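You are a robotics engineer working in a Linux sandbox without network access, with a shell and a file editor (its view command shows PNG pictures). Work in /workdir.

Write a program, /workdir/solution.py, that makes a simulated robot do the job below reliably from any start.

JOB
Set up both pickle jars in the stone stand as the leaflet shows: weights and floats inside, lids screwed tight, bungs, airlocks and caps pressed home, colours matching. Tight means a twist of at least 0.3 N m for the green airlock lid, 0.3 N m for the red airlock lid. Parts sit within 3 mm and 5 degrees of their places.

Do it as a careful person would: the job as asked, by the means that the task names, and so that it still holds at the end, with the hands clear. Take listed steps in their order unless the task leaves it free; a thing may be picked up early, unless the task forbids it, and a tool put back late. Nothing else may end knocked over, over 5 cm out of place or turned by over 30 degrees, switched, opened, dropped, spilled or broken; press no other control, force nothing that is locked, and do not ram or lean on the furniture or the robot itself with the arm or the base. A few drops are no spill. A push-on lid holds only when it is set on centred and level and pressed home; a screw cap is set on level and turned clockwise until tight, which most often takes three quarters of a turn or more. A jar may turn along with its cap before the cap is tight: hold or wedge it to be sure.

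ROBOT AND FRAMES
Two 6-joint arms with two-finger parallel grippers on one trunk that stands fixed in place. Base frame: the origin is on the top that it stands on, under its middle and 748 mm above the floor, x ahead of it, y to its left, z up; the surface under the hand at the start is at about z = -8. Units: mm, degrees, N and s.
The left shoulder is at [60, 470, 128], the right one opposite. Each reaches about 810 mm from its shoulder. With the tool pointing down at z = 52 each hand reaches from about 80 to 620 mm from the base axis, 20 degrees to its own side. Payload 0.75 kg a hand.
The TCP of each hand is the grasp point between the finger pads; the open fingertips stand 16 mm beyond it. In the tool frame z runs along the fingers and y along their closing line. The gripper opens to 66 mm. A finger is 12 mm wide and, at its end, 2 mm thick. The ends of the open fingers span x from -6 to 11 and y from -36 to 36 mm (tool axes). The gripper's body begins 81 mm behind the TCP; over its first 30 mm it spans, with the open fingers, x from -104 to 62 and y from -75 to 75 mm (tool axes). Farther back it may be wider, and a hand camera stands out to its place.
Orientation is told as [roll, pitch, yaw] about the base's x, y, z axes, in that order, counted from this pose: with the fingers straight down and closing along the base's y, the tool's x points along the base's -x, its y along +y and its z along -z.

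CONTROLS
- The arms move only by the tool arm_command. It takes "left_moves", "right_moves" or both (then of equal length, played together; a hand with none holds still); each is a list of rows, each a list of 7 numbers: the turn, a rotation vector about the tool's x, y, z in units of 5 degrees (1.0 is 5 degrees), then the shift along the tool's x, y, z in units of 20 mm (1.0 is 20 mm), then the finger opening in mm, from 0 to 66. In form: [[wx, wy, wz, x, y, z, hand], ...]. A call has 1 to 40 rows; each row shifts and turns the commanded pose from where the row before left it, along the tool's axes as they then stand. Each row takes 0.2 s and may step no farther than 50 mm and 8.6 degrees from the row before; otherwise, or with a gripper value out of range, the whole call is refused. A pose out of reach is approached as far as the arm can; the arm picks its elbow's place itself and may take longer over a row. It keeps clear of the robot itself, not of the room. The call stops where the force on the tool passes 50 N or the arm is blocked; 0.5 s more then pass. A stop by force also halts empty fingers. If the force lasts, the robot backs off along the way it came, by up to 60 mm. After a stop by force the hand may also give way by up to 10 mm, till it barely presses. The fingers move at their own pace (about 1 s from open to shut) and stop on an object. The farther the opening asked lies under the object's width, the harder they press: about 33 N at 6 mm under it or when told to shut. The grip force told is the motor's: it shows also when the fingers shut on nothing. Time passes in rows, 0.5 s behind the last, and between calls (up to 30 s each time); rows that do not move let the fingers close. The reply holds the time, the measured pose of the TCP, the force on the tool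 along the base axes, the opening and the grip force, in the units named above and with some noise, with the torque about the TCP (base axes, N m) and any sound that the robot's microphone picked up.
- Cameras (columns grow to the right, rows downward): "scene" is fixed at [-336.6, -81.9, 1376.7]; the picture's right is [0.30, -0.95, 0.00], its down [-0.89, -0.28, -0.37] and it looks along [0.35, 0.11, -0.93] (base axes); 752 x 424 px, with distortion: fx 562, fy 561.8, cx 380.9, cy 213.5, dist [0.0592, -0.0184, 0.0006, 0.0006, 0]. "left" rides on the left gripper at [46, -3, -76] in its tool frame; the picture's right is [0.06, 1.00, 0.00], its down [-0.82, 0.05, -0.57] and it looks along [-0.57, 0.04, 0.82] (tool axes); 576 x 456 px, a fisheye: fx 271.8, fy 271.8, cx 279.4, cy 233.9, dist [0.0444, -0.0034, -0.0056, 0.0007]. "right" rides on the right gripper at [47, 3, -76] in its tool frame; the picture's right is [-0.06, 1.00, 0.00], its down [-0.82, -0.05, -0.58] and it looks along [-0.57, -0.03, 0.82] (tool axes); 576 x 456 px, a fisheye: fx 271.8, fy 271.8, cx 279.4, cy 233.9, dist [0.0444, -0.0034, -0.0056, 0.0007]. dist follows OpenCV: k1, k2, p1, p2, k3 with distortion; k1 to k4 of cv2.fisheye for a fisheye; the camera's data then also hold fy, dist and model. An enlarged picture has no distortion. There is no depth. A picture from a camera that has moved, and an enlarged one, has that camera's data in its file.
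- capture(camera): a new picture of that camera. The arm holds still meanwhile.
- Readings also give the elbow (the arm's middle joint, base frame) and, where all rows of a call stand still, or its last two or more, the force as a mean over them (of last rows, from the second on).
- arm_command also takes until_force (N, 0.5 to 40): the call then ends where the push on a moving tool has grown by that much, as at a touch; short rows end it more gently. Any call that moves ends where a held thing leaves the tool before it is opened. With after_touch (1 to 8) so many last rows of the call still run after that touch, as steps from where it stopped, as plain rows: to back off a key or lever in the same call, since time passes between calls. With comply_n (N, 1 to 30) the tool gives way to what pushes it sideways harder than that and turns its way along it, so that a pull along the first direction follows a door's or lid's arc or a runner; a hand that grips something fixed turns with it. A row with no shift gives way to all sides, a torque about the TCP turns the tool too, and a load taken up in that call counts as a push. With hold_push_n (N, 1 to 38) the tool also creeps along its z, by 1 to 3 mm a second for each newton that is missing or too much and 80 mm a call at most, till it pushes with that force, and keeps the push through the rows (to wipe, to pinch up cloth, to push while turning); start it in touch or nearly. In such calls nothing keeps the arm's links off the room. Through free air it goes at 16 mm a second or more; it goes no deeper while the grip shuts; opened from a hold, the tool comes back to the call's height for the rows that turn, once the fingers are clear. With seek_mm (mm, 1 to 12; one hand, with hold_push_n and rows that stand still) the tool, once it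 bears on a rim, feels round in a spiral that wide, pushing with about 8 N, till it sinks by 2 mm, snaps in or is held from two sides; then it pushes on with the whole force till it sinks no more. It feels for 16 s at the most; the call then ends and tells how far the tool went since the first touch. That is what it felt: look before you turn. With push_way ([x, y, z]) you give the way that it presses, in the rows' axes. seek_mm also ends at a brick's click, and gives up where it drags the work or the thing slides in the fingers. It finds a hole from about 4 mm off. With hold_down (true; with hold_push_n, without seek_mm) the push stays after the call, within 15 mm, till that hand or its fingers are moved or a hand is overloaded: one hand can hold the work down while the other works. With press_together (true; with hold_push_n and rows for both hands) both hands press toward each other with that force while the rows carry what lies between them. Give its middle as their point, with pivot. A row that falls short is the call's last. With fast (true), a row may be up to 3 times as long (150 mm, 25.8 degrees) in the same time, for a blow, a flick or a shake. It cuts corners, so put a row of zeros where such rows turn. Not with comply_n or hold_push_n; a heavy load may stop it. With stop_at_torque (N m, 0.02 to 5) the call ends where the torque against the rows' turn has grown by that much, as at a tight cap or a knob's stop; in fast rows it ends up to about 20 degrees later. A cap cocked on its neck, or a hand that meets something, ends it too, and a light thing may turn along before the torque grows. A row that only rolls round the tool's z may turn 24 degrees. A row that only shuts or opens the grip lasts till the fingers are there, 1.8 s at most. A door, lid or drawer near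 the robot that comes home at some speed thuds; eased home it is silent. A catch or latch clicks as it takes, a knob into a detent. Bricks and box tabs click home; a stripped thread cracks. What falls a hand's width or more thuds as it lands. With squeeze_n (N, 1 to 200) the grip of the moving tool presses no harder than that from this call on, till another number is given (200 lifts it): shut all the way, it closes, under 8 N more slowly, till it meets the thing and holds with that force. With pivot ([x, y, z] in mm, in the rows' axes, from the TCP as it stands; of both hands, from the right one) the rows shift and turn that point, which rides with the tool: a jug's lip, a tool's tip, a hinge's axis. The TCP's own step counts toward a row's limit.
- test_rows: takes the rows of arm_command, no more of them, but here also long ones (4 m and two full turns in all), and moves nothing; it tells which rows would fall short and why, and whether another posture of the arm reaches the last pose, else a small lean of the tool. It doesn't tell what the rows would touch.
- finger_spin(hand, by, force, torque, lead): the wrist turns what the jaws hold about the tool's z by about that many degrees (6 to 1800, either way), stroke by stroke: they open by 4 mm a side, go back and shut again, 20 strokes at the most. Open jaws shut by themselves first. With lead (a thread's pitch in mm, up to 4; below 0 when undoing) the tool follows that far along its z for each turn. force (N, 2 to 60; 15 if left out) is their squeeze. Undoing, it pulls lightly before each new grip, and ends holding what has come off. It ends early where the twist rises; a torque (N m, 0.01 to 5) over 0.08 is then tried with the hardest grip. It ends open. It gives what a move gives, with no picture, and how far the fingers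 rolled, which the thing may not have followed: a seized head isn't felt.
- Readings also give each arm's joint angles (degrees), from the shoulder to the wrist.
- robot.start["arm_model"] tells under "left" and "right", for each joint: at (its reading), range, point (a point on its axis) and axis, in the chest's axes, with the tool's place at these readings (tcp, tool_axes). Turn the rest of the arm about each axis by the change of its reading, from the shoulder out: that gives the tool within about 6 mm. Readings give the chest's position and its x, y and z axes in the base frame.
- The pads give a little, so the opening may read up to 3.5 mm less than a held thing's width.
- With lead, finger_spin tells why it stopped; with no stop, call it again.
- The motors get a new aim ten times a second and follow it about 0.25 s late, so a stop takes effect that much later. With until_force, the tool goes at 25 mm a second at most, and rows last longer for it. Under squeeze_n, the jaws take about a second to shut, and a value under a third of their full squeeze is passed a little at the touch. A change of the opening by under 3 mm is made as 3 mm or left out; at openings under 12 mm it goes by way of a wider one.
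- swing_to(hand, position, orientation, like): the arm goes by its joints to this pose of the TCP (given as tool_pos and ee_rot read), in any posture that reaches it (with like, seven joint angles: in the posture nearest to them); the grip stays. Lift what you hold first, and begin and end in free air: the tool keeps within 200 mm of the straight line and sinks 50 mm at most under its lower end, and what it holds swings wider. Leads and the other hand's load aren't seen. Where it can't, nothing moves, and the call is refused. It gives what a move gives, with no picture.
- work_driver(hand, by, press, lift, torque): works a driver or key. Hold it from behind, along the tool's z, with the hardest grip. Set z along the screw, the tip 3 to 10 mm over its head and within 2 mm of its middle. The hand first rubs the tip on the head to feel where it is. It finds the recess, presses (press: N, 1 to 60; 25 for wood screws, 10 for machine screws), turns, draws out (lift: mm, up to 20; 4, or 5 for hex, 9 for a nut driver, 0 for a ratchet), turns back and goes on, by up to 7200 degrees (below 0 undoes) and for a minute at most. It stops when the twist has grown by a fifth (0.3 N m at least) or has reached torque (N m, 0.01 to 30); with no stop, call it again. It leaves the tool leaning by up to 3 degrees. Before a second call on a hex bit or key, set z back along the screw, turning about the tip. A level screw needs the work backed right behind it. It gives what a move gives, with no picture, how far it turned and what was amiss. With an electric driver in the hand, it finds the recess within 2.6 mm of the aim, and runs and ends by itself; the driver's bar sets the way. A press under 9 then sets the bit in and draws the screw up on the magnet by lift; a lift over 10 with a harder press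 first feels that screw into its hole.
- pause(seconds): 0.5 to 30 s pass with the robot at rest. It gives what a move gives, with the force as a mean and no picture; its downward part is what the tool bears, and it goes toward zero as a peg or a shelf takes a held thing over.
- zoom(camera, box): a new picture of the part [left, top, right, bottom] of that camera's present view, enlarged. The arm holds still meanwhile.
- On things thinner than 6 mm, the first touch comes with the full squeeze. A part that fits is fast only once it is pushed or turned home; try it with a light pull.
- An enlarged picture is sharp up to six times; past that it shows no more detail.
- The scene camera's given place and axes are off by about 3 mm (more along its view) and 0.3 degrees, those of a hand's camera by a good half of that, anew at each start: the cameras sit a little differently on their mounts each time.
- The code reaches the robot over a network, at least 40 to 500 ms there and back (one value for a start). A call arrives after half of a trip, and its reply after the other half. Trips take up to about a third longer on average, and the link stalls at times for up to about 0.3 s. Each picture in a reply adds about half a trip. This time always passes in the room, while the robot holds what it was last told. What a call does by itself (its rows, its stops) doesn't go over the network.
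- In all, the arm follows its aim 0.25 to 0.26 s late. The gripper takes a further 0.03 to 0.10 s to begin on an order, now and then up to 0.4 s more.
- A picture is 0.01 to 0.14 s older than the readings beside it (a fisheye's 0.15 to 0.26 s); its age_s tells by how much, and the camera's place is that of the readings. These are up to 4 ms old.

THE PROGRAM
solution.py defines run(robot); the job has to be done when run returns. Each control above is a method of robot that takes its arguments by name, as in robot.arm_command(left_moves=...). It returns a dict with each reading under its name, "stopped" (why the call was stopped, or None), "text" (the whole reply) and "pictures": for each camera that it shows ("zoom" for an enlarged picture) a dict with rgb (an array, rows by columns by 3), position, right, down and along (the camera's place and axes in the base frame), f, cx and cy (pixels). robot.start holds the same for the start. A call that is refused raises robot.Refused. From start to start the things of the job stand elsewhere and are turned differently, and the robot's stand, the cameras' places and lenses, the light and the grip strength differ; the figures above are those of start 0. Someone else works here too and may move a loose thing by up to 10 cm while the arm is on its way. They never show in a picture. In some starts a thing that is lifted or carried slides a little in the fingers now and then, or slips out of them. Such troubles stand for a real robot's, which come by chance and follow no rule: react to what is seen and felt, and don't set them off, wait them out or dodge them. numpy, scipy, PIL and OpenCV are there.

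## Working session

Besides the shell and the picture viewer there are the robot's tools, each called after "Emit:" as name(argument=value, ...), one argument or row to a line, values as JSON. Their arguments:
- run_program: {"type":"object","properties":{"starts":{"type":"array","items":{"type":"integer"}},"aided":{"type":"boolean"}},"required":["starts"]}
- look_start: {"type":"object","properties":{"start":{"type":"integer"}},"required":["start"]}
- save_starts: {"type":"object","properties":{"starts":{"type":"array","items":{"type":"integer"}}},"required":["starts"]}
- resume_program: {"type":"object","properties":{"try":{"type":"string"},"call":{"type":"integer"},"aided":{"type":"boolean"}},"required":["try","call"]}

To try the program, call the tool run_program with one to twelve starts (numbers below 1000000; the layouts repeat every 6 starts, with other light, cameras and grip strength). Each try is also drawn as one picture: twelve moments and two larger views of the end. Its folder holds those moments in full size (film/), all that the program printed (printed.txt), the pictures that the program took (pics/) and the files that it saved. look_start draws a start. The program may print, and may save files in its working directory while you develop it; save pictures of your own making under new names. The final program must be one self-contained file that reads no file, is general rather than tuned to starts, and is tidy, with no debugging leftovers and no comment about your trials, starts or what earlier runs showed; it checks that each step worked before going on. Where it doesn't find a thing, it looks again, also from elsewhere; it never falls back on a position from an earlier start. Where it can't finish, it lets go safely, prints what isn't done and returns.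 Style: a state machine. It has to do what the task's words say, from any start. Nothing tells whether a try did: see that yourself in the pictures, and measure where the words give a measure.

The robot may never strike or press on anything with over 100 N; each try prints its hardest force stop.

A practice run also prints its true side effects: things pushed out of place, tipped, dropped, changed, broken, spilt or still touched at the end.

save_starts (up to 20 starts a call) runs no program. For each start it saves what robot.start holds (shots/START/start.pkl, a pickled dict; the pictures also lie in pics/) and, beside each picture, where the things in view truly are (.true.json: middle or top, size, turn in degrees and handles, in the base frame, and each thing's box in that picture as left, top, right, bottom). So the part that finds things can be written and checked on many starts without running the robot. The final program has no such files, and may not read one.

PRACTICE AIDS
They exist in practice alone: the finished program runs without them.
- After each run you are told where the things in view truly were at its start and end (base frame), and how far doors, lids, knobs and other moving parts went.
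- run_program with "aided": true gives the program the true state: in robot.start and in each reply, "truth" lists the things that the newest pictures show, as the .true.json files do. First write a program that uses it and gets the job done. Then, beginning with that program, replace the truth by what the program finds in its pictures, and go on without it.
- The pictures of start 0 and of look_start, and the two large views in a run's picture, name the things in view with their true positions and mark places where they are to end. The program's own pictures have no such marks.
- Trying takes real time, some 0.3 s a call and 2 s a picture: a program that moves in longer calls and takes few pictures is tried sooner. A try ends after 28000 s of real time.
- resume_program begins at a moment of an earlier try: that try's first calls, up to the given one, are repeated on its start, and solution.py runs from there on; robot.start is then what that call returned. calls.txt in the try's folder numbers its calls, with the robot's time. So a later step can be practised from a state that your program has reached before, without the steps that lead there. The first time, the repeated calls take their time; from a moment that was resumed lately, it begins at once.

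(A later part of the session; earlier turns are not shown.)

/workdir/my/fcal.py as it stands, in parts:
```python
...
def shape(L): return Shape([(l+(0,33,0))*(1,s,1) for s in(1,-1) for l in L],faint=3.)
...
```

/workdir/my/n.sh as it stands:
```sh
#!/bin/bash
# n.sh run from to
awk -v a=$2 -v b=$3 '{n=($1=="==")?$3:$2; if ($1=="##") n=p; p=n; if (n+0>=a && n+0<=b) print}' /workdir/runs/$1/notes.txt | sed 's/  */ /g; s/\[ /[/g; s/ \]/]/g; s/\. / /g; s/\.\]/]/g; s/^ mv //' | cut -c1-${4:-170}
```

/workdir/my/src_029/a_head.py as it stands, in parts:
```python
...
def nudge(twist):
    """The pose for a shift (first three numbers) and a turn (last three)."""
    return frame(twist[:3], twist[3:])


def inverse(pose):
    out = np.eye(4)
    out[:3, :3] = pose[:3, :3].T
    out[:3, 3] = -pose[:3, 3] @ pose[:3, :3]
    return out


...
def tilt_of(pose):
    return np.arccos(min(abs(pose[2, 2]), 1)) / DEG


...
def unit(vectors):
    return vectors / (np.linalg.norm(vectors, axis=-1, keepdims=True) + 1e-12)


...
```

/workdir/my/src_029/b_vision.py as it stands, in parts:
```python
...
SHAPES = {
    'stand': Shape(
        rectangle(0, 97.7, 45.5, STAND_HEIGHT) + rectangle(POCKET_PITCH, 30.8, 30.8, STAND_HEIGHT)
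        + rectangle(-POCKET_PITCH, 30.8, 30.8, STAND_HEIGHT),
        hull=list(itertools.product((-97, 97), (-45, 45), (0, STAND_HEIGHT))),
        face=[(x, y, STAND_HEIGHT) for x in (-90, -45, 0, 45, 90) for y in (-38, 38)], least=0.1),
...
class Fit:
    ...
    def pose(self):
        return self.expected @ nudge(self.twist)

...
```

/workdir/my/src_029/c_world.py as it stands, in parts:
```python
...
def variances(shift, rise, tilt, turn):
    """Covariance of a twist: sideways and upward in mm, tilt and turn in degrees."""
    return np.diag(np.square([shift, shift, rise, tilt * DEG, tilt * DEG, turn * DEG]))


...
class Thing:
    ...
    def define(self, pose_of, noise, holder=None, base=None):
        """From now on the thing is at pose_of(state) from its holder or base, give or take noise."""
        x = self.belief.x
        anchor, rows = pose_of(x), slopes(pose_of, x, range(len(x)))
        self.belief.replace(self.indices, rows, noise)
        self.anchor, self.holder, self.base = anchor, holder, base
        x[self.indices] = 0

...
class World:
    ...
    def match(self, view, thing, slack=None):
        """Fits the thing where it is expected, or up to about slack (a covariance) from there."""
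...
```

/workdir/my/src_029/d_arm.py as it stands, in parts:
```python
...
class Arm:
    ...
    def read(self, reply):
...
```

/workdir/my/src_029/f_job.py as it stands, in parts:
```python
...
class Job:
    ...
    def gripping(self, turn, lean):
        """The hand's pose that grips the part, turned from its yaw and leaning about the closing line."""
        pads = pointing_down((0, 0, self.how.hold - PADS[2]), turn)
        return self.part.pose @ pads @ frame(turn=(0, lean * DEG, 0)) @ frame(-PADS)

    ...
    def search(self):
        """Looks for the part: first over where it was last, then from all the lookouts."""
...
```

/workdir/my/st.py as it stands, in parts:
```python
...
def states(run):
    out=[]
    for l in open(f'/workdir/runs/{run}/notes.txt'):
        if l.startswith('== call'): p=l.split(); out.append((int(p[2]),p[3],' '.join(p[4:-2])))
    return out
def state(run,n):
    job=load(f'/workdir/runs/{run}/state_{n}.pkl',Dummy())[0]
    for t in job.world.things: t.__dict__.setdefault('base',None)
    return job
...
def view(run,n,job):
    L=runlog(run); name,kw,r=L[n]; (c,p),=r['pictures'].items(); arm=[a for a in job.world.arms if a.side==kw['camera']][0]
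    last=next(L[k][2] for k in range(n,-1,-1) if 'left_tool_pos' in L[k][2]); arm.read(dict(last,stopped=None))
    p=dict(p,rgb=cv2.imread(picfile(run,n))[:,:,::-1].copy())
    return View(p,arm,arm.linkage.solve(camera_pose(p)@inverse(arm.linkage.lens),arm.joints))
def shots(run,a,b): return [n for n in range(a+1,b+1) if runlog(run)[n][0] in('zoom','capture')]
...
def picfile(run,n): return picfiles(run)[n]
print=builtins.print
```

View /tmp/m.png

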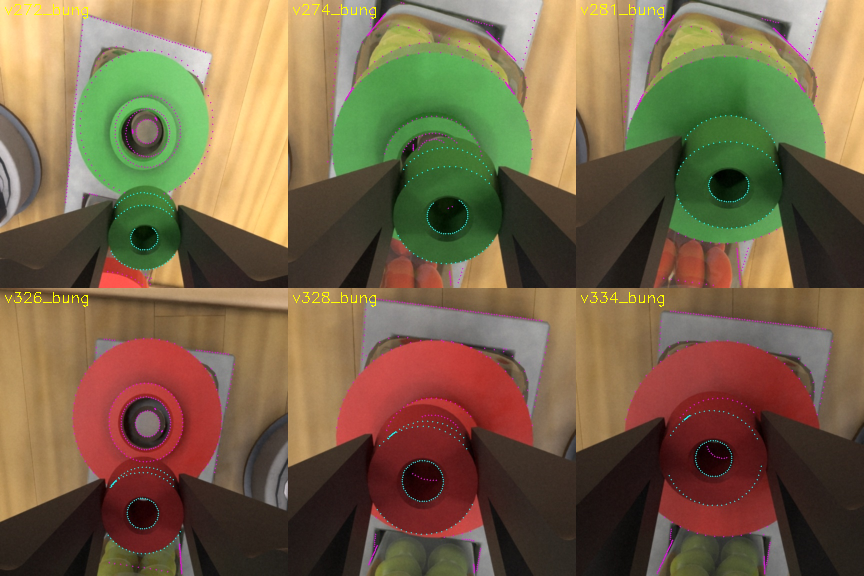

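```bash
cd /workdir; sed -n 140,345p src/b_vision.py; cat my/slide.py
```

```text
    lines: sharp edges; walls: (outline, low, high), seen by their silhouettes;
    tubes: (inner radius, outer radius, low, high) and hull: what hides other things;
    face: points that show its colour; faint: the contrast to expect of its edges;
    least: the share of its edges that has to be in sight.
    """

    def __init__(self, lines, walls=(), tubes=(), hull=None, face=(), faint=3.0, least=0.2):
        self.lines, self.walls, self.tubes = lines, walls, tubes
        self.planes = None if hull is None else ConvexHull(hull).equations
        self.face, self.faint, self.least = np.array(face, float), faint, least
        corners = np.vstack(lines)
        self.height = corners[:, 2].max()
        self.radius = np.linalg.norm(corners[:, :2], axis=1).max()

    def edges(self, eye, spacing):
        """Points on the edges as seen from eye, their directions and their lines' numbers."""
        lines = list(self.lines)
        for outline, low, high in self.walls:
            rays = outline - eye[:2]
            if np.linalg.norm(eye[:2]) > 1.1 * np.linalg.norm(outline, axis=1).max():
                bearing = (rays @ (eye[1], -eye[0])) / (rays @ -eye[:2])
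                lines += [np.array([(*outline[k], low + 1), (*outline[k], high - 1)])
                          for k in (bearing.argmin(), bearing.argmax())]
        points, ways, numbers = [], [], []
        for number, line in enumerate(lines):
            along = np.r_[0, np.linalg.norm(np.diff(line, axis=0), axis=1).cumsum()]
            count = int(np.clip(along[-1] / spacing, 2, 64))
            marks = (np.arange(count) + 0.5) / count * along[-1]
            behind, ahead = (np.stack([np.interp(marks + d, along, c) for c in line.T], 1)
                             for d in (-0.3, 0.3))
            points.append((behind + ahead) / 2)
            ways.append(unit(ahead - behind))
            numbers += [number] * count
        return np.vstack(points), np.vstack(ways), np.array(numbers)

    def hides(self, points, eye, margin):
        """Whether the thing, grown by margin, lies between eye and each point."""
        rays = eye - points
        hidden = np.zeros(len(points), bool)
        for inner, outer, low, high in self.tubes:
            ends = (np.array([[low - margin], [high + margin]]) - points[:, 2]) / (rays[:, 2] + 1e-9)
            first, last = np.clip(np.sort(ends, axis=0), 0, 1)
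            closest = -(points * rays)[:, :2].sum(1) / ((rays[:, :2] ** 2).sum(1) + 1e-9)
            near, a, b = (np.linalg.norm((points + t[:, None] * rays)[:, :2], axis=1)
                          for t in (np.clip(closest, first, last), first, last))
            hidden |= (last > first) & (near < outer + margin) & (np.maximum(a, b) > inner - margin)
        if self.planes is not None:
            outside = points @ self.planes[:, :3].T + self.planes[:, 3] - margin
            rate = rays @ self.planes[:, :3].T + 1e-9
            first = np.where(rate < 0, -outside / rate, 0).max(1)
            hidden |= np.where(rate > 0, -outside / rate, 1).min(1) > np.maximum(first, 0)
        return hidden


def turned_shape(rings, tubes, face, **looks):
    """A round thing: its rings and those of its face are (radius, height)."""
    return Shape([loop(circle(r), z) for r, z in rings],
                 [(circle(outer), low, high) for _, outer, low, high in tubes if high - low > 6],
                 tubes, face=np.vstack([loop(circle(r, 10), z)[:-1] for r, z in face]), **looks)


POCKET_PITCH, POCKET_FLOOR, STAND_HEIGHT, BOARD = 52, 12, 34, 10
JAR_BODY = rounded_square(29.1, 13.3)

SHAPES = {
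    'stand': Shape(
        rectangle(0, 97.7, 45.5, STAND_HEIGHT) + rectangle(POCKET_PITCH, 30.8, 30.8, STAND_HEIGHT)
        + rectangle(-POCKET_PITCH, 30.8, 30.8, STAND_HEIGHT),
        hull=list(itertools.product((-97, 97), (-45, 45), (0, STAND_HEIGHT))),
        face=[(x, y, STAND_HEIGHT) for x in (-90, -45, 0, 45, 90) for y in (-38, 38)], least=0.1),
    'jar': Shape(
        [loop(circle(25.1), 132), loop(circle(21.9), 132), loop(JAR_BODY, 104.5), loop(JAR_BODY, 0)],
        [(JAR_BODY, 8, 104)], hull=np.vstack([loop(JAR_BODY[::3], z) for z in (0, 103.5)]),
        face=[(x, y, z) for x in (-11, 11) for y in (-11, 11) for z in (40, 65, 90)],
        faint=1.2),
    'weight': turned_shape([(19, 11.3), (5, 26)], [(0, 19, 0, 11.3), (0, 6.5, 11.3, 24.5)],
                           [(13, 11.3)], faint=2.0),
    'lid': turned_shape([(29, 18), (29, 0), (14, 22), (9.4, 22)],
                        [(9.4, 29, 0, 18), (9.4, 14, 18, 22)], [(22, 18)]),
    'bung': turned_shape([(12.5, 19), (4.75, 17.9), (12.5, 7)], [(4.75, 12.5, 7, 19)], [(9, 19)]),
    'airlock': turned_shape([(16.5, 73), (14.1, 73), (16.5, 20), (3.4, 64)],
                            [(14.1, 16.5, 20, 73)], [(2, 64), (9, 64), (15, 73)], faint=2.0),
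    'float': turned_shape([(9, 34), (11, 32), (11, 0)], [(0, 11, 0, 32)], [(5, 34)], faint=2.0),
    'cap': turned_shape([(17.5, 12), (19.5, 10), (19.5, 0)], [(0, 19.5, 0, 10)],
                        [(2, 12), (9, 12), (14, 12)]),
}

# One finger in the tool's axes; y counts outward from the plane of its tip.
FINGER_EDGES = np.array([[(8, 0, 15.8), (0, -0.1, 15.9)], [(-0.6, -0.2, 13.7), (-18.9, 4.2, -43.4)],
                         [(10, 0.8, 14.3), (17.2, 9.7, -16.4)]])
FINGER_HULL = np.array([(9.5, 0, 16), (-0.5, 0, 16), (9.5, 2, 16), (-0.5, 2, 16), (-26, 6.4, -60),
                        (18, 4, -30), (20.5, 15.9, -30), (22, 45, -55), (-24, 45, -60)])
FINGERS = {side: Shape(FINGER_EDGES * (1, side, 1), hull=FINGER_HULL * (1, side, 1))
           for side in (-1, 1)}
OPEN_JAWS = Shape([(line + (0, 33, 0)) * (1, side, 1) for side in (-1, 1) for line in FINGER_EDGES])
POST = turned_shape([(50, 80)], [(0, 50, -10, 80), (0, 32, 80, 900)], [(40, 80)])


# ---------------------------------------------------------------------------- fitting

class Fit:
    """Fits the edges of a shape to a picture.

    pose is where the shape is expected in the camera's frame, spread the covariance of a
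    twist from there, and screens are the (shape, pose) of whatever may hide it.
    """

    def __init__(self, view, shape, pose, spread, screens):
        self.view, self.shape, self.expected, self.screens = view, shape, pose, screens
        self.spread = spread + np.diag([0.1 ** 2] * 3 + [(0.15 * DEG) ** 2] * 3)
        self.twist, self.support = np.zeros(6), 0.0
        self.pixel = np.linalg.norm(pose[:3, 3]) / view.focal[0]
        self.choose_points()

    @property
    def pose(self):
        return self.expected @ nudge(self.twist)

    def in_sight(self, points):
        seen = carry(self.pose, points)
        visible = self.view.shows(self.view.project(seen))
        for shape, pose in self.screens:
            back = inverse(pose)
            visible &= ~shape.hides(carry(back, seen), back[:3, 3], 0.5 + 2 * self.pixel)
        return visible

    def choose_points(self):
        eye = inverse(self.pose)[:3, 3]
        points, ways, numbers = self.shape.edges(eye, 4 * self.pixel)
        open_to_eye = ~self.shape.hides(points, eye, -0.3)
        keep = open_to_eye & self.in_sight(points)
        self.points, self.ways, self.numbers = points[keep], ways[keep], numbers[keep]
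        self.share = keep.sum() / max(open_to_eye.sum(), 1) if keep.sum() >= 12 else 0.0

    def linearise(self):
        self.pixels = self.view.project(carry(self.pose, self.points))
        self.flow = self.view.flow(self.pose, self.points)
        self.normals = unit(np.einsum('nij,nj->ni', self.flow[..., :3], self.ways))[:, ::-1] * (1, -1)
        self.gain = np.einsum('ni,nij->nj', self.normals, self.flow)

    def scan(self):
        """Tries a grid of twists, coarse to fine, along the ways that change the picture most."""
        self.linearise()
        root = np.linalg.cholesky(self.spread)
        power, ways = np.linalg.eigh(root.T @ self.gain.T @ self.gain @ root / len(self.points))
        sigma = np.sqrt(np.maximum(power, 1e-9))
        reach, middles = 3.5 * sigma, [np.zeros(6)]
        thin = slice(None, None, len(self.points) // 120 + 1)
        flow = (self.flow[thin] @ root @ ways / sigma).astype(np.float32)
        while reach.max() > 1.5:
            step = 1.0
            while np.prod(2 * np.floor(reach / step) + 1) * len(middles) > 12000:
                step *= 1.25
            axes = [np.arange(-n, n + 1) * step for n in np.floor(reach / step)]
            grid = np.stack(np.meshgrid(*axes), -1).reshape(-1, 6)
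            grid = np.vstack([grid + middle for middle in middles])
            pixels = self.pixels[thin] + np.einsum('nij,gj->gni', flow, grid.astype(np.float32))
            score = self.view.edgeness(pixels, self.normals[thin], self.shape.faint,
                                       int(np.ceil(step / 1.6))).mean(1)
            score -= 0.004 * ((grid / sigma) ** 2).sum(1)
            middles = grid[np.argsort(-score)[:1 if step == 1 else 12]]
            reach = np.minimum(reach, step)
        self.twist = root @ ways @ (middles[0] / sigma)

    def refine(self, reach):
        """Moves the edges onto the picture's; each line may lie a little off as a whole."""
        self.linearise()
        offsets, weights = self.view.edge_offsets(self.pixels, self.normals, reach, self.shape.faint)
        design = np.c_[self.gain, self.numbers[:, None] == np.unique(self.numbers)]
        wanted = offsets + self.gain @ self.twist
        stiffness = np.eye(design.shape[1]) / (0.25 ** 2 + (0.12 / self.pixel) ** 2)
        stiffness[:6, :6] = np.linalg.inv(self.spread)
        left = offsets
        for _ in range(4):
            agreement = weights / (1 + (left / (0.4 * reach)) ** 2) ** 2
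            weighted = design.T * agreement / 0.6 ** 2
            normal = weighted @ design + stiffness
            solution = np.linalg.solve(normal, weighted @ wanted)
            left = wanted - design @ solution
        self.twist, self.remaining = solution[:6], np.linalg.inv(normal)[:6, :6]
        self.support = np.mean(np.minimum(2 * weights, 1) * (abs(left) < 0.9))
        self.surprise = np.sqrt(self.twist @ stiffness[:6, :6] @ self.twist)

    def run(self):
        """Returns the fit itself, or None where too little of the shape is in sight."""
        for stage in (self.scan, *(functools.partial(self.refine, r) for r in (3.5, 2.5, 2))):
            if self.share < self.shape.least:
                return None
            stage()
            self.choose_points()
        return self

    def face_colours(self):
        face = self.shape.face[self.in_sight(self.shape.face)]
        return self.view.nearest(self.view.rgb, self.view.project(carry(self.pose, face)))

    def colour_share(self, colour):
        colours = self.face_colours()
        return has_colour(colours, colour).mean() if len(colours) else 1.0

    def mottle(self):
        """How unevenly bright the face is."""
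        colours = self.face_colours()
        return np.log(colours.sum(1) + 24).std() if len(colours) else 0.0


# slides of held parts: change of (read TCP height - true part height) and tilt between calls
import sys,re,pickle,numpy as np
for run in sys.argv[1:]:
    try: L=pickle.load(open(run+'/log.pkl','rb')); lines=open(run+'/notes.txt').read().split('\n')
    except Exception: continue
    base=int(lines[0].split()[2]); out=[]; prev=None
    for l in lines:
        p=l.split()
        if l.startswith('=='): st=p[3]; part=' '.join(p[4:6])
        if p[:1]==['mv']:
            m=re.search(r'op (\S+) \[(.*?)\]',l); n=int(p[1]); name,kw,r=L[n-base]; side='left' if p[2]=='l' else 'right'
            if not m or name!='arm_command' or kw.get(side+'_moves',[[1]])[-1][-1]!=0 or st not in('pick','bring','insert'): prev=None; continue
            t=np.array(m[2].split(),float); cur=(r[side+'_tool_pos'][2]-t[2],t[4],float(m[1]),t[2])
            lim=7 if st=='bring' and int(p[3])>6 else 3
            if prev and (cur[0]-prev[0]>lim or abs(cur[1]-prev[1])>3) and (cur[3]!=prev[3] or st=='pick'): out.append(f'{n} {st} {part} dz{cur[0]-prev[0]:.0f} t{prev[1]:.0f}>{cur[1]:.0f} op{cur[2]-prev[2]:+.1f}')
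            prev=cur
    if out: print(run[5:],'; '.join(out[:6]))
```

```bash
cd /workdir; ls runs; python3 my/slide.py runs/025_start* runs/026_start* runs/030_start* | cut -c1-260 | tail -40
```

```text
002_start1
003_start2
004_start2
005_start2
006_start2
006_start8
007_start0
008_start0
009_start7
010_start1
010_start12
010_start3
010_start4
010_start5
010_start8
011_start0
012_start0
013_start0
014_start0
015_start1
015_start12
015_start2
015_start3
015_start4
015_start5
016_start0
016_start5
017_start0
017_start1
017_start2
017_start3
017_start4
017_start5
018_start3
019_start2
020_start2
021_start2
022_start0
022_start1
022_start2
022_start22
022_start23
022_start24
022_start25
022_start3
023_start22
023_start26
023_start27
023_start28
023_start29
023_start30
023_start31
023_start32
024_start26
024_start30
024_start33
024_start34
024_start35
024_start36
024_start37
024_start38
024_start39
024_start40
025_start26
025_start30
025_start33
025_start34
025_start35
025_start36
026_start37
026_start38
026_start39
026_start40
026_start41
026_start42
026_start43
026_start44
026_start45
026_start46
026_start47
026_start48
027_start38
028_start45
028_start47
029_start45
029_start47
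030_start49
030_start50
030_start51
030_start52
030_start53
030_start54
030_start55
030_start56
030_start57
030_start58
030_start59
030_start60
025_start30 316 insert red bung dz1 t4>0 op+0.5
025_start33 294 bring green bung dz-0 t0>5 op+0.7; 296 insert green bung dz1 t5>0 op+0.5; 331 bring red bung dz-0 t0>4 op+1.7
025_start34 321 bring red bung dz-1 t0>9 op+3.1; 323 insert red bung dz2 t9>0 op+0.0
025_start35 497 insert green cap dz-0 t1>8 op+0.0; 498 insert green cap dz-0 t8>3 op+0.0
026_start37 489 insert green cap dz-1 t0>15 op+0.0; 490 insert green cap dz-0 t15>10 op+0.0; 491 insert green cap dz0 t10>2 op+0.0
026_start38 34 pick green jar dz26 t0>1 op+0.0; 38 bring green jar dz0 t1>5 op+0.0; 45 insert green jar dz-2 t10>15 op+0.3; 46 insert green jar dz-2 t15>23 op-0.3
026_start46 271 pick green bung dz-1 t0>4 op-0.2
026_start47 239 insert red lid dz-0 t1>7 op+0.0
030_start51 305 bring red bung dz1 t1>7 op+0.0; 310 insert red bung dz-0 t7>1 op+0.4
030_start52 270 bring green bung dz0 t0>8 op+0.0
030_start54 128 bring red weight dz151 t0>0 op-12.8; 331 bring red bung dz-0 t1>6 op+0.0; 336 insert red bung dz1 t5>1 op+0.2
030_start55 505 bring red bung dz-1 t2>8 op+0.0; 651 insert red cap dz0 t3>8 op-0.2; 653 insert red cap dz-0 t8>0 op+0.0
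030_start57 35 pick green jar dz34 t0>1 op-8.0
030_start58 31 pick green jar dz39 t0>0 op-7.8
030_start59 270 bring green bung dz-1 t0>10 op+0.0; 324 bring red bung dz-0 t1>15 op+0.0; 590 pick green float dz35 t0>0 op-0.2; 610 pick green float dz35 t0>0 op+0.0
```

```bash
cd /workdir; cat > /tmp/a.py <<'E'
exec(open('/workdir/my/st.py').read())
L=[('030_start59',322),('030_start59',326),('030_start59',328),('030_start59',268),('030_start59',274),('030_start59',288)]
ims=[]
for run,n in L:
    im=cv2.imread(picfile(run,n)); im=np.clip((im/255.)**0.6*255,0,255).astype(np.uint8); ims.append(cv2.resize(im,(400,400)))
cv2.imwrite('/tmp/m.png',np.vstack([np.hstack(ims[:3]),np.hstack(ims[3:])]))
E
python3 /tmp/a.py
```

```text
(no output)
```

View /tmp/m.png

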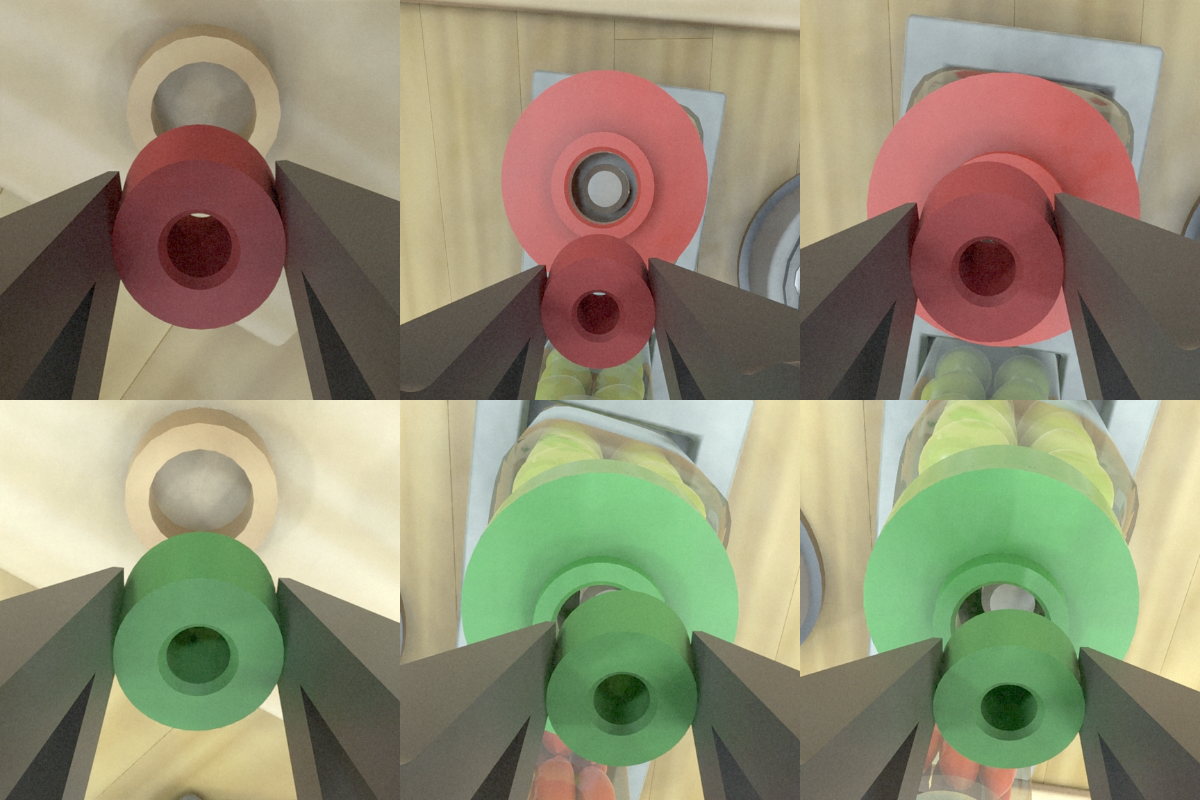

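```bash
cd /workdir; cat > /tmp/b.py <<'E'
exec(open('/workdir/my/st.py').read())
import copy
def squashed(shape,way,a,b):
    s=copy.copy(shape); way=unit(way[:2]); M=np.eye(2)*(1+b)+np.outer(way,way)*(-a-b)
    s.lines=[np.c_[l[:,:2]@M,l[:,2]] for l in shape.lines]; s.walls=[(o@M,lo,hi) for o,lo,hi in shape.walls]; return s
def cases():
    for run in sorted(os.listdir('runs')):
        if run[:3] not in('030',): continue
        S=states(run); txt=open(f'runs/{run}/notes.txt').read().split('\n')
        for k,(n,st,part) in enumerate(S):
            if st=='pick' and part.endswith('bung') and S[k+1][1]=='bring':
                for m in shots(run,n,S[k+2][0]):
                    l=[x for x in txt if x.startswith(f'  look {m} ')]
                    if l and 'bung' in l[0]:
                        mv=[x for x in txt if x.startswith('    mv') and int(x.split()[1])<m][-1]
                        yield run,n,m,float(re.search(r'op \S+ \[(.*?)\]',mv)[1].split()[-1])
C=list(cases())
if __name__=='__main__':
  for run,n,m,tt in C[::5]:
    job=state(run,n); arm,part=job.arm,job.part; P=inverse(job.gripping(*job.grasp))@part.pose
    v=view(run,m,job); part.define(lambda x:P,variances(1.5,1.5,2,1),arm)
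    sq=(23.7-arm.opening)/25; out=[]
    for ka,kb in[(0,0),(1,0),(1,.5),(1,1),(1.4,.7),(1.4,1.4),(.6,.6)]:
        part.shape=squashed(SHAPES['bung'],P[1,:3],ka*sq,kb*sq)
        f=job.world.match(v,part,variances(3,3,7,1))[2]
        out.append(f'{f.support:.2f}/{tilt_of(arm.pose@P@nudge(f.twist)):4.1f}')
    print(run[9:],m,arm.opening,tt,*out)
E
python3 /tmp/b.py
```

```text
49 288 20.5 0.0 0.31/ 5.9 0.44/ 6.7 0.88/ 1.2 0.69/ 6.1 0.75/ 8.1 0.61/14.6 0.62/ 2.0
49 332 24.5 0.0 0.95/ 0.2 0.81/ 1.8 0.79/ 2.9 0.75/ 4.0 0.73/ 3.8 0.80/ 5.9 0.82/ 2.4
50 339 21.8 1.0 0.49/ 4.5 0.81/ 3.2 0.90/ 1.1 0.92/ 0.9 0.87/ 1.1 0.30/13.3 0.81/ 2.3
51 303 22.6 1.0 0.66/ 7.2 0.90/ 1.3 0.83/ 1.1 0.48/ 3.1 0.48/ 3.3 0.74/ 6.2 0.92/ 0.3
52 274 22.7 8.0 0.77/ 0.4 0.86/ 5.9 0.92/ 7.9 0.85/ 9.7 0.84/10.2 0.48/11.7 0.86/ 7.0
53 307 19.9 0.0 0.39/ 7.7 0.74/ 0.6 0.90/ 2.1 0.65/ 7.8 0.76/11.5 0.73/17.6 0.78/ 0.3
54 293 22.1 1.0 0.42/ 4.6 0.89/ 0.5 0.52/ 3.0 0.41/ 3.5 0.74/ 4.7 0.71/ 7.2 0.88/ 0.4
54 335 23.9 5.0 0.91/ 5.0 0.84/ 4.5 0.81/ 4.3 0.79/ 4.0 0.77/ 4.0 0.78/ 3.6 0.86/ 4.4
56 291 23.8 2.0 0.78/ 0.3 0.73/ 0.3 0.72/ 0.5 0.71/ 0.9 0.70/ 0.7 0.71/ 1.2 0.73/ 0.4
57 334 23.2 0.0 0.79/ 2.6 0.92/ 0.6 0.91/ 0.4 0.75/ 1.2 0.73/ 1.2 0.49/ 2.0 0.93/ 0.2
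57 375 23.5 2.0 0.95/ 1.8 0.95/ 2.5 0.95/ 2.8 0.95/ 3.2 0.93/ 3.3 0.87/ 3.8 0.95/ 2.6
58 350 23.0 2.0 0.87/ 1.4 0.93/ 2.6 0.92/ 3.5 0.92/ 4.4 0.85/ 4.5 0.75/ 6.1 0.93/ 2.9
59 322 21.0 1.0 0.37/15.1 0.97/ 0.4 0.84/ 4.6 0.77/ 8.3 0.82/ 9.8 0.63/13.5 0.98/ 1.2
60 475 24.1 2.0 0.96/ 1.6 0.97/ 0.5 0.90/ 0.2 0.87/ 0.6 0.86/ 0.6 0.83/ 1.4 0.98/ 0.3
```

```bash
cd /workdir; cat > /tmp/c.py <<'E'
__name__='x'
exec(open('/tmp/b.py').read())
R=[]
for run,n,m,tt in C[::2]:
    job=state(run,n); arm,part=job.arm,job.part; P=inverse(job.gripping(*job.grasp))@part.pose
    v=view(run,m,job); part.define(lambda x:P,variances(1.5,1.5,2,1),arm)
    sq=max(24-arm.opening,0)/25; out=[]
    for da in np.arange(-.06,.031,.015):
      for r in (.4,.7,1):
        a=sq+da
        if a<-.01: continue
        part.shape=squashed(SHAPES['bung'],P[1,:3],a,r*a)
        f=job.world.match(v,part,variances(3,3,7,1))[2]
        out.append((f.support-0.02*abs(tilt_of(arm.pose@P@nudge(f.twist))-tt),a*25,r,f.support,tilt_of(arm.pose@P@nudge(f.twist))))
    b=max(out); R.append((arm.opening,*b[1:],tt,int(run[9:])))
for r in sorted(R): print(np.round(r,2))
E
time python3 /tmp/c.py
```

```text
[18.3   4.2   0.4   0.88  0.76  0.   53.  ]
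[19.9   3.35  0.7   0.96  1.26  1.   53.  ]
[20.5   3.12  0.4   0.86  0.6   0.   49.  ]
[21.    1.88  0.4   0.92 14.55 15.   59.  ]
[21.    1.88  0.4   0.98  0.84  1.   59.  ]
[21.    2.62  0.4   0.97  0.57  0.   49.  ]
[21.5   1.75  0.4   0.95  9.67 10.   59.  ]
[21.8   1.82  1.    0.92  0.66  1.   50.  ]
[21.9   2.1   0.4   0.89  0.6   0.   50.  ]
[22.    0.88  0.7   0.98  0.64  0.   52.  ]
[22.1   1.15  0.7   0.89  0.6   1.   54.  ]
[22.4   1.6   0.4   0.94  9.13  9.   55.  ]
[22.4   1.6   0.4   0.99  1.53  2.   55.  ]
[22.6   1.02  0.4   0.91  6.94  7.   51.  ]
[22.7   0.93  0.7   0.92  8.22  8.   52.  ]
[22.7   0.93  0.7   0.94  0.11  0.   52.  ]
[22.7   1.3   0.7   0.9   6.48  6.   54.  ]
[22.9   0.73  0.7   0.91  0.89  1.   51.  ]
[23.    0.25  0.4   0.89  1.17  1.   58.  ]
[23.    0.25  0.7   0.98  0.15  0.   57.  ]
[23.    0.25  1.    0.94  0.73  1.   58.  ]
[23.2   0.05  1.    0.85  0.73  1.   54.  ]
[23.2   0.05  1.    0.95  1.12  2.   57.  ]
[23.4   0.6   0.4   0.99  0.94  1.   60.  ]
[23.5   0.13  0.4   0.92  2.92  2.   58.  ]
[23.5   0.13  0.4   0.95  2.4   2.   57.  ]
[23.8   0.57  0.4   0.89  2.75  2.   56.  ]
[23.9   0.48  0.4   0.93  0.26  0.   56.  ]
[24.1   0.    1.    0.85  2.07  2.   51.  ]
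[24.1   0.    1.    0.91  1.92  2.   56.  ]
[24.2   0.    1.    0.83  0.38  0.   53.  ]
[24.2   0.    1.    0.88  0.61  0.   49.  ]
[24.3   0.    1.    0.89  0.52  1.   50.  ]
real	0m48.927s
user	0m48.155s
sys	0m0.612s
```

```bash
cd /workdir; my/n.sh 030_start59 494 535 150; for r in runs/02[569]_start* runs/030_start*; do awk -v r=$r '/^== /{st=$4} /look/ && st=="insert" && /:[FN]/{print r, $0}' $r/notes.txt; done | cut -c6-120
```

```text
495 l 6 [129.9 244.7 275.3] yaw -90 F [0 -7 2] T 0.00 op 65.5 [101 275 21 -89 0] 
== call 496 approach green float t 863.1
498 l 13 [103.5 278.1 103.9] yaw -60 F [-1 -0 6] T -0.03 op 41.5 [101 275 21 -89 0] 
 look 499 float:T 0.97/1.00 s0.3
500 l 3 [102.5 278.4 64.5] yaw -60 F [1 -1 4] T -0.03 op 41.5 [101 275 21 -89 0] 
 look 501 float:T 0.92/1.00 s0.5
== call 501 pick green float t 870.0
502 l 2 [102.9 278 63.6] yaw -60 F [-2 6 -1] T 0.02 op 41.5 [101 275 21 -89 0] 
503 l 3 [102.6 278 47.8] yaw -60 F [-0 0 4] T 0.04 op 41.5 [101 275 21 -89 0] 
504 l 2 [102.8 278.5 45.1] yaw -60 F [-2 7 2] T 0.04 op 41.5 [101 275 21 -89 0] 
505 l 3 [102.9 278.2 44.6] yaw -60 F [-1 6 0] T 0.01 op 41.5 [101 275 21 -89 0] 
506 l 3 [103.6 276.1 44.7] yaw -60 F [-1 5 -0] T 0.03 op 41.5 [101 275 21 -89 0] 
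507 l 3 [102.4 276.5 46.4] yaw -60 F [2 -7 0] T -0.03 op 41.5 [101 275 21 -89 0] 
508 l 2 [102 277.2 44.5] yaw -60 F [-1 -1 4] T 0.03 op 41.5 [101 275 21 -89 0] 
509 l 3 [103.3 277.7 44.2] yaw -60 F [-1 -1 5] T 0.04 op 41.5 [101 275 21 -89 0] 
510 l 0 [103.5 278 44] yaw -60 F [-0 -1 2] T -0.02 op 21.5 [102 275 21 -89 0] 
511 l 4 [103 277.8 79.9] yaw -60 F [1 -2 -6] T 0.00 op 21.5 [102 275 57 -89 0] 
 look 512 float:T 0.88/0.78 s0.4
== call 512 bring green float t 887.9
514 l 17 [141.7 23.2 280.7] yaw -92 F [-2 15 -10] T 0.00 op 21.5 [142 23 256 -121 0] 
 look 515 stand:T 0.93/0.34 s0.8
 look 516 airlock:T 0.97/1.00 s0.7 float:T 0.89/0.79 s0.4
517 l 4 sock [3.1 -2.7 85] tilt 0.4 yaw -92 F [2 -14 7] T 0.00 op 21.5 [144 47 243 -121 0] 
 look 518 airlock:T 0.93/0.75 s0.8 float:T 0.94/0.77 s0.3
== call 518 insert green float t 896.4
519 l 2 sock [2.5 -1.9 76] tilt 0.0 yaw -92 F [3 -14 6] T 0.03 op 21.5 [143 48 233 -121 0] 
520 l 2 sock [-0.6 -0.8 76.5] tilt 0.1 yaw -93 F [3 -13 6] T -0.02 op 21.5 [140 49 234 -121 0] 
521 l 1 sock [0.6 0.5 76.6] tilt 0.2 yaw -92 F [2 -13 5] T 0.00 op 21.5 [141 50 234 -121 0] 
522 l 1 sock [0.1 -0.9 77.9] tilt 0.4 yaw -92 F [0 0 -5] T -0.01 op 21.5 [141 49 236 -121 0] 
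523 l 2 sock [-0.1 -0.1 78.4] tilt 0.4 yaw -92 F [1 -7 1] T 0.03 op 21.5 [140 50 236 -121 0] 
524 l 2 sock [0.2 -0.7 66.6] tilt 1.4 yaw -92 F [-1 4 -1] T -0.01 op 21.5 [140 48 224 -121 2] 
525 l 4 sock [-0.3 0 55] tilt 0.2 yaw -93 F [2 -13 5] T 0.00 op 21.5 [140 50 213 -121 1] 
526 l 2 sock [0.5 -0.5 48.4] tilt 0.3 yaw -92 F [3 -12 5] T -0.03 op 21.5 [141 49 206 -121 0] 
 look 527 airlock:T 0.90/0.60 s0.7 float:T 0.89/0.62 s0.3
== call 527 fasten green float t 909.1
== call 527 release green float t 909.1
528 l 0 [142.6 50.2 230.3] yaw -92 F [1 -2 8] T -0.01 op 33.2 [139 49 191 -121 1] 
529 l 4 [142.7 48.2 260.3] yaw -92 F [-2 11 -7] T 0.03 op 33.5 [144 49 191 -120 0] 
== call 529 check green float t 913.5
 look 530 stand:T 0.90/0.29 s1.3
 look 531 float:T 0.99/0.60 s0.7
532 l 3 [140.8 21.9 272.4] yaw -92 F [-2 14 -10] T 0.00 op 33.5 [144 49 191 -120 0] 
 look 533 stand:T 0.95/0.42 s1.0
 look 534 float:T 0.92/0.94 s1.2
== call 534 recover green float t 916.4
535 l 0 [141.3 22 272.6] yaw -92 F [-2 15 -9] T -0.04 op 33.5 [144 49 191 -120 0] 
025_start26   look 77 stand:T 0.90/0.23 s1.3 jar:F 0.48/0.90 s1.9 c0.9
025_start26   look 356 bung:N airlock:T 0.76/0.96 s1.2
025_start26   look 389 bung:N airlock:T 0.81/0.93 s1.0
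025_start26   look 490 airlock:N cap:T 0.85/0.95 s0.4
025_start26   look 522 airlock:N cap:T 0.82/0.95 s0.2
025_start30   look 79 stand:T 0.86/0.22 s0.9 jar:F 0.44/0.90 s1.3 c0.9
025_start30   look 351 bung:N airlock:T 0.82/0.97 s1.8
025_start30   look 385 bung:N airlock:T 0.68/0.92 s5.0
025_start30   look 487 airlock:N cap:T 0.87/0.94 s2.8
025_start30   look 519 airlock:N cap:T 0.84/0.93 s0.2
025_start33   look 372 bung:N airlock:T 0.82/0.96 s1.8
025_start33   look 404 bung:N airlock:T 0.88/0.99 s1.0
025_start33   look 503 airlock:N cap:T 0.84/0.94 s0.3
025_start33   look 544 airlock:N cap:T 0.88/0.95 s0.6
025_start34   look 364 bung:N airlock:T 0.82/0.97 s1.4
025_start34   look 398 bung:N airlock:T 0.89/0.95 s1.3
025_start34   look 490 airlock:N cap:T 0.91/0.95 s0.1
025_start34   look 524 airlock:N cap:T 0.90/0.91 s0.3
025_start35   look 78 stand:T 0.80/0.22 s0.6 jar:F 0.48/0.90 s1.1 c0.3
025_start35   look 369 bung:N airlock:T 0.82/0.91 s3.2
025_start35   look 401 bung:N airlock:T 0.86/0.93 s1.6
025_start35   look 499 airlock:N cap:T 0.34/0.96 s1.9
025_start35   look 530 airlock:N cap:T 0.89/0.92 s0.3
025_start36   look 360 bung:N airlock:T 0.78/0.95 s2.1
025_start36   look 397 bung:N airlock:T 0.90/0.96 s0.6
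025_start36   look 505 airlock:N cap:T 0.77/0.95 s3.4
025_start36   look 535 airlock:N cap:T 0.85/0.95 s0.3
026_start37   look 354 bung:N airlock:T 0.85/0.96 s0.8
026_start37   look 390 bung:N airlock:T 0.83/0.96 s0.8
026_start37   look 492 airlock:N cap:T 0.47/0.95 s3.3
026_start37   look 524 airlock:N cap:T 0.83/0.95 s0.5
026_start38   look 51 stand:N 0.12/0.20 s0.1 c0.0 jar:F 0.14/0.95 s2.6 c1.0
026_start38   look 82 stand:T 0.22/0.19 s1.6 jar:F 0.28/0.94 s4.9 c1.0
026_start38   look 130 stand:N 0.54/0.35 s1.3 c1.0 jar:T 0.55/0.91 s0.4
026_start38   look 300 bung:N airlock:T 0.25/0.97 s2.9
026_start38   look 322 bung:N airlock:T 0.38/0.89 s2.4
026_start39   look 368 bung:N airlock:T 0.78/0.94 s3.1
026_start39   look 407 bung:N airlock:T 0.88/0.95 s1.8
026_start39   look 510 airlock:N cap:T 0.85/0.93 s0.6
026_start39   look 545 airlock:N cap:T 0.88/0.95 s0.3
026_start40   look 357 bung:N airlock:T 0.72/0.94 s1.6
026_start40   look 388 bung:N airlock:T 0.87/0.95 s1.8
026_start40   look 475 airlock:N cap:T 0.85/0.94 s0.3
026_start40   look 512 airlock:N cap:T 0.88/0.95 s0.2
026_start41   look 82 stand:T 0.83/0.23 s1.0 jar:F 0.44/0.89 s1.5 c0.9
026_start41   look 365 bung:N airlock:T 0.80/0.97 s1.8
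026_start41   look 402 bung:N airlock:T 0.86/0.95 s0.5
026_start41   look 510 airlock:N cap:T 0.40/0.95 s2.0
026_start41   look 540 airlock:N cap:T 0.88/0.93 s0.6
026_start42   look 354 bung:N airlock:T 0.83/0.96 s1.7
026_start42   look 405 bung:N airlock:T 0.90/0.95 s0.5
026_start42   look 505 airlock:N cap:T 0.88/0.95 s1.8
026_start42   look 552 airlock:N cap:T 0.95/0.94 s0.4
026_start43   look 346 bung:N airlock:T 0.81/1.00 s2.3
026_start43   look 391 bung:N airlock:T 0.88/0.97 s0.7
026_start43   look 488 airlock:N cap:T 0.89/0.95 s0.3
026_start43   look 523 airlock:N cap:T 0.86/0.94 s0.3
026_start44   look 367 bung:N airlock:T 0.85/0.96 s0.7
026_start44   look 401 bung:N airlock:T 0.89/0.92 s1.1
026_start44   look 499 airlock:N cap:T 0.89/0.95 s0.6
026_start44   look 537 airlock:N cap:T 0.90/0.88 s0.3
026_start45   look 370 bung:N airlock:T 0.86/0.97 s0.9
026_start45   look 404 bung:N airlock:T 0.81/0.92 s0.7
026_start45   look 500 airlock:N cap:T 0.85/0.95 s0.5
026_start45   look 534 airlock:N cap:T 0.83/0.91 s3.0
026_start46   look 356 bung:N airlock:T 0.86/0.97 s1.3
026_start46   look 391 bung:N airlock:T 0.81/0.92 s0.6
026_start46   look 495 airlock:N cap:T 0.87/0.95 s0.6
026_start46   look 522 airlock:N cap:T 0.80/0.93 s0.2
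026_start47   look 373 bung:N airlock:T 0.82/0.97 s0.5
026_start47   look 414 bung:N airlock:T 0.88/0.94 s1.6
026_start47   look 512 airlock:N cap:T 0.79/0.95 s0.3
026_start47   look 549 airlock:N cap:T 0.90/0.93 s0.5
026_start48   look 357 bung:N airlock:T 0.74/0.96 s1.9
026_start48   look 395 bung:N airlock:T 0.90/0.96 s0.6
026_start48   look 498 airlock:N cap:T 0.82/0.94 s0.4
026_start48   look 528 airlock:N cap:T 0.88/0.93 s0.4
029_start45   look 440 bung:N airlock:T 0.90/0.97 s0.3
029_start45   look 507 bung:N airlock:T 0.83/0.93 s0.8
029_start45   look 601 airlock:N cap:T 0.89/0.94 s0.4
029_start45   look 637 airlock:N cap:T 0.82/0.86 s3.1
029_start47   look 466 bung:N airlock:T 0.83/0.96 s0.3
029_start47   look 535 bung:N airlock:T 0.83/0.94 s0.9
029_start47   look 630 airlock:N cap:T 0.83/0.95 s0.7
029_start47   look 669 airlock:N cap:T 0.86/0.93 s0.7
030_start49   look 368 bung:N airlock:T 0.75/0.94 s0.8
030_start49   look 407 bung:N airlock:T 0.87/0.93 s0.9
030_start49   look 496 airlock:N cap:T 0.87/0.94 s1.1
030_start49   look 532 airlock:N cap:T 0.88/0.95 s1.9
030_start50   look 403 bung:N airlock:T 0.77/0.92 s1.1
030_start50   look 458 bung:N airlock:T 0.75/0.93 s1.3
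030_start50   look 553 airlock:N cap:T 0.79/0.95 s0.4
030_start50   look 611 airlock:N cap:T 0.86/0.95 s2.2
030_start51   look 220 jar:N lid:T 0.73/0.97 s1.4
030_start51   look 349 bung:N airlock:T 0.76/0.96 s1.3
030_start51   look 390 bung:N airlock:T 0.87/0.96 s0.8
030_start51   look 500 airlock:N cap:T 0.84/0.92 s0.3
030_start51   look 535 airlock:N cap:T 0.84/0.92 s0.5
030_start52   look 366 bung:N airlock:T 0.89/0.94 s0.9
030_start52   look 402 bung:N airlock:T 0.86/0.96 s0.6
030_start52   look 505 airlock:N cap:T 0.90/0.95 s1.3
030_start52   look 536 airlock:N cap:T 0.89/0.95 s0.3
030_start53   look 386 bung:N airlock:T 0.79/0.96 s2.4
030_start53   look 416 bung:N airlock:T 0.84/0.89 s0.4
030_start53   look 502 airlock:N cap:T 0.79/0.95 s4.2
030_start53   look 531 airlock:N cap:T 0.88/0.93 s1.3
030_start54   look 367 bung:N airlock:T 0.76/0.96 s1.7
030_start54   look 404 bung:N airlock:T 0.76/0.95 s1.3
030_start54   look 498 airlock:N cap:T 0.82/0.95 s0.4
030_start54   look 547 airlock:N cap:T 0.86/0.95 s0.9
030_start55   look 590 bung:N airlock:T 0.89/0.95 s3.5
030_start55   look 654 airlock:N cap:T 0.91/0.93 s2.4
030_start56   look 369 bung:N airlock:T 0.81/0.96 s0.8
030_start56   look 399 bung:N airlock:T 0.89/0.94 s0.3
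030_start56   look 497 airlock:N cap:T 0.87/0.95 s0.4
030_start56   look 530 airlock:N cap:T 0.91/0.86 s0.7
030_start57   look 288 jar:N lid:T 0.75/0.98 s0.7
030_start57   look 418 bung:N airlock:T 0.86/0.96 s1.4
030_start57   look 456 bung:N airlock:T 0.81/0.95 s0.9
030_start57   look 549 airlock:N cap:T 0.47/0.94 s0.8
030_start57   look 584 airlock:N cap:T 0.94/0.94 s0.2
030_start58   look 396 bung:N airlock:T 0.86/0.94 s0.4
030_start58   look 432 bung:N airlock:T 0.91/0.92 s0.7
030_start58   look 539 airlock:N cap:T 0.86/0.95 s1.1
030_start58   look 572 airlock:N cap:T 0.90/0.95 s0.3
030_start59   look 334 lid:T 0.63/0.30 s1.0 bung:F 0.32/0.68 s1.8 c1.0
030_start59   look 471 bung:N airlock:T 0.84/0.97 s2.8
030_start60   look 521 bung:N airlock:T 0.92/0.94 s0.6
030_start60   look 582 airlock:N cap:T 0.88/0.95 s1.0
```

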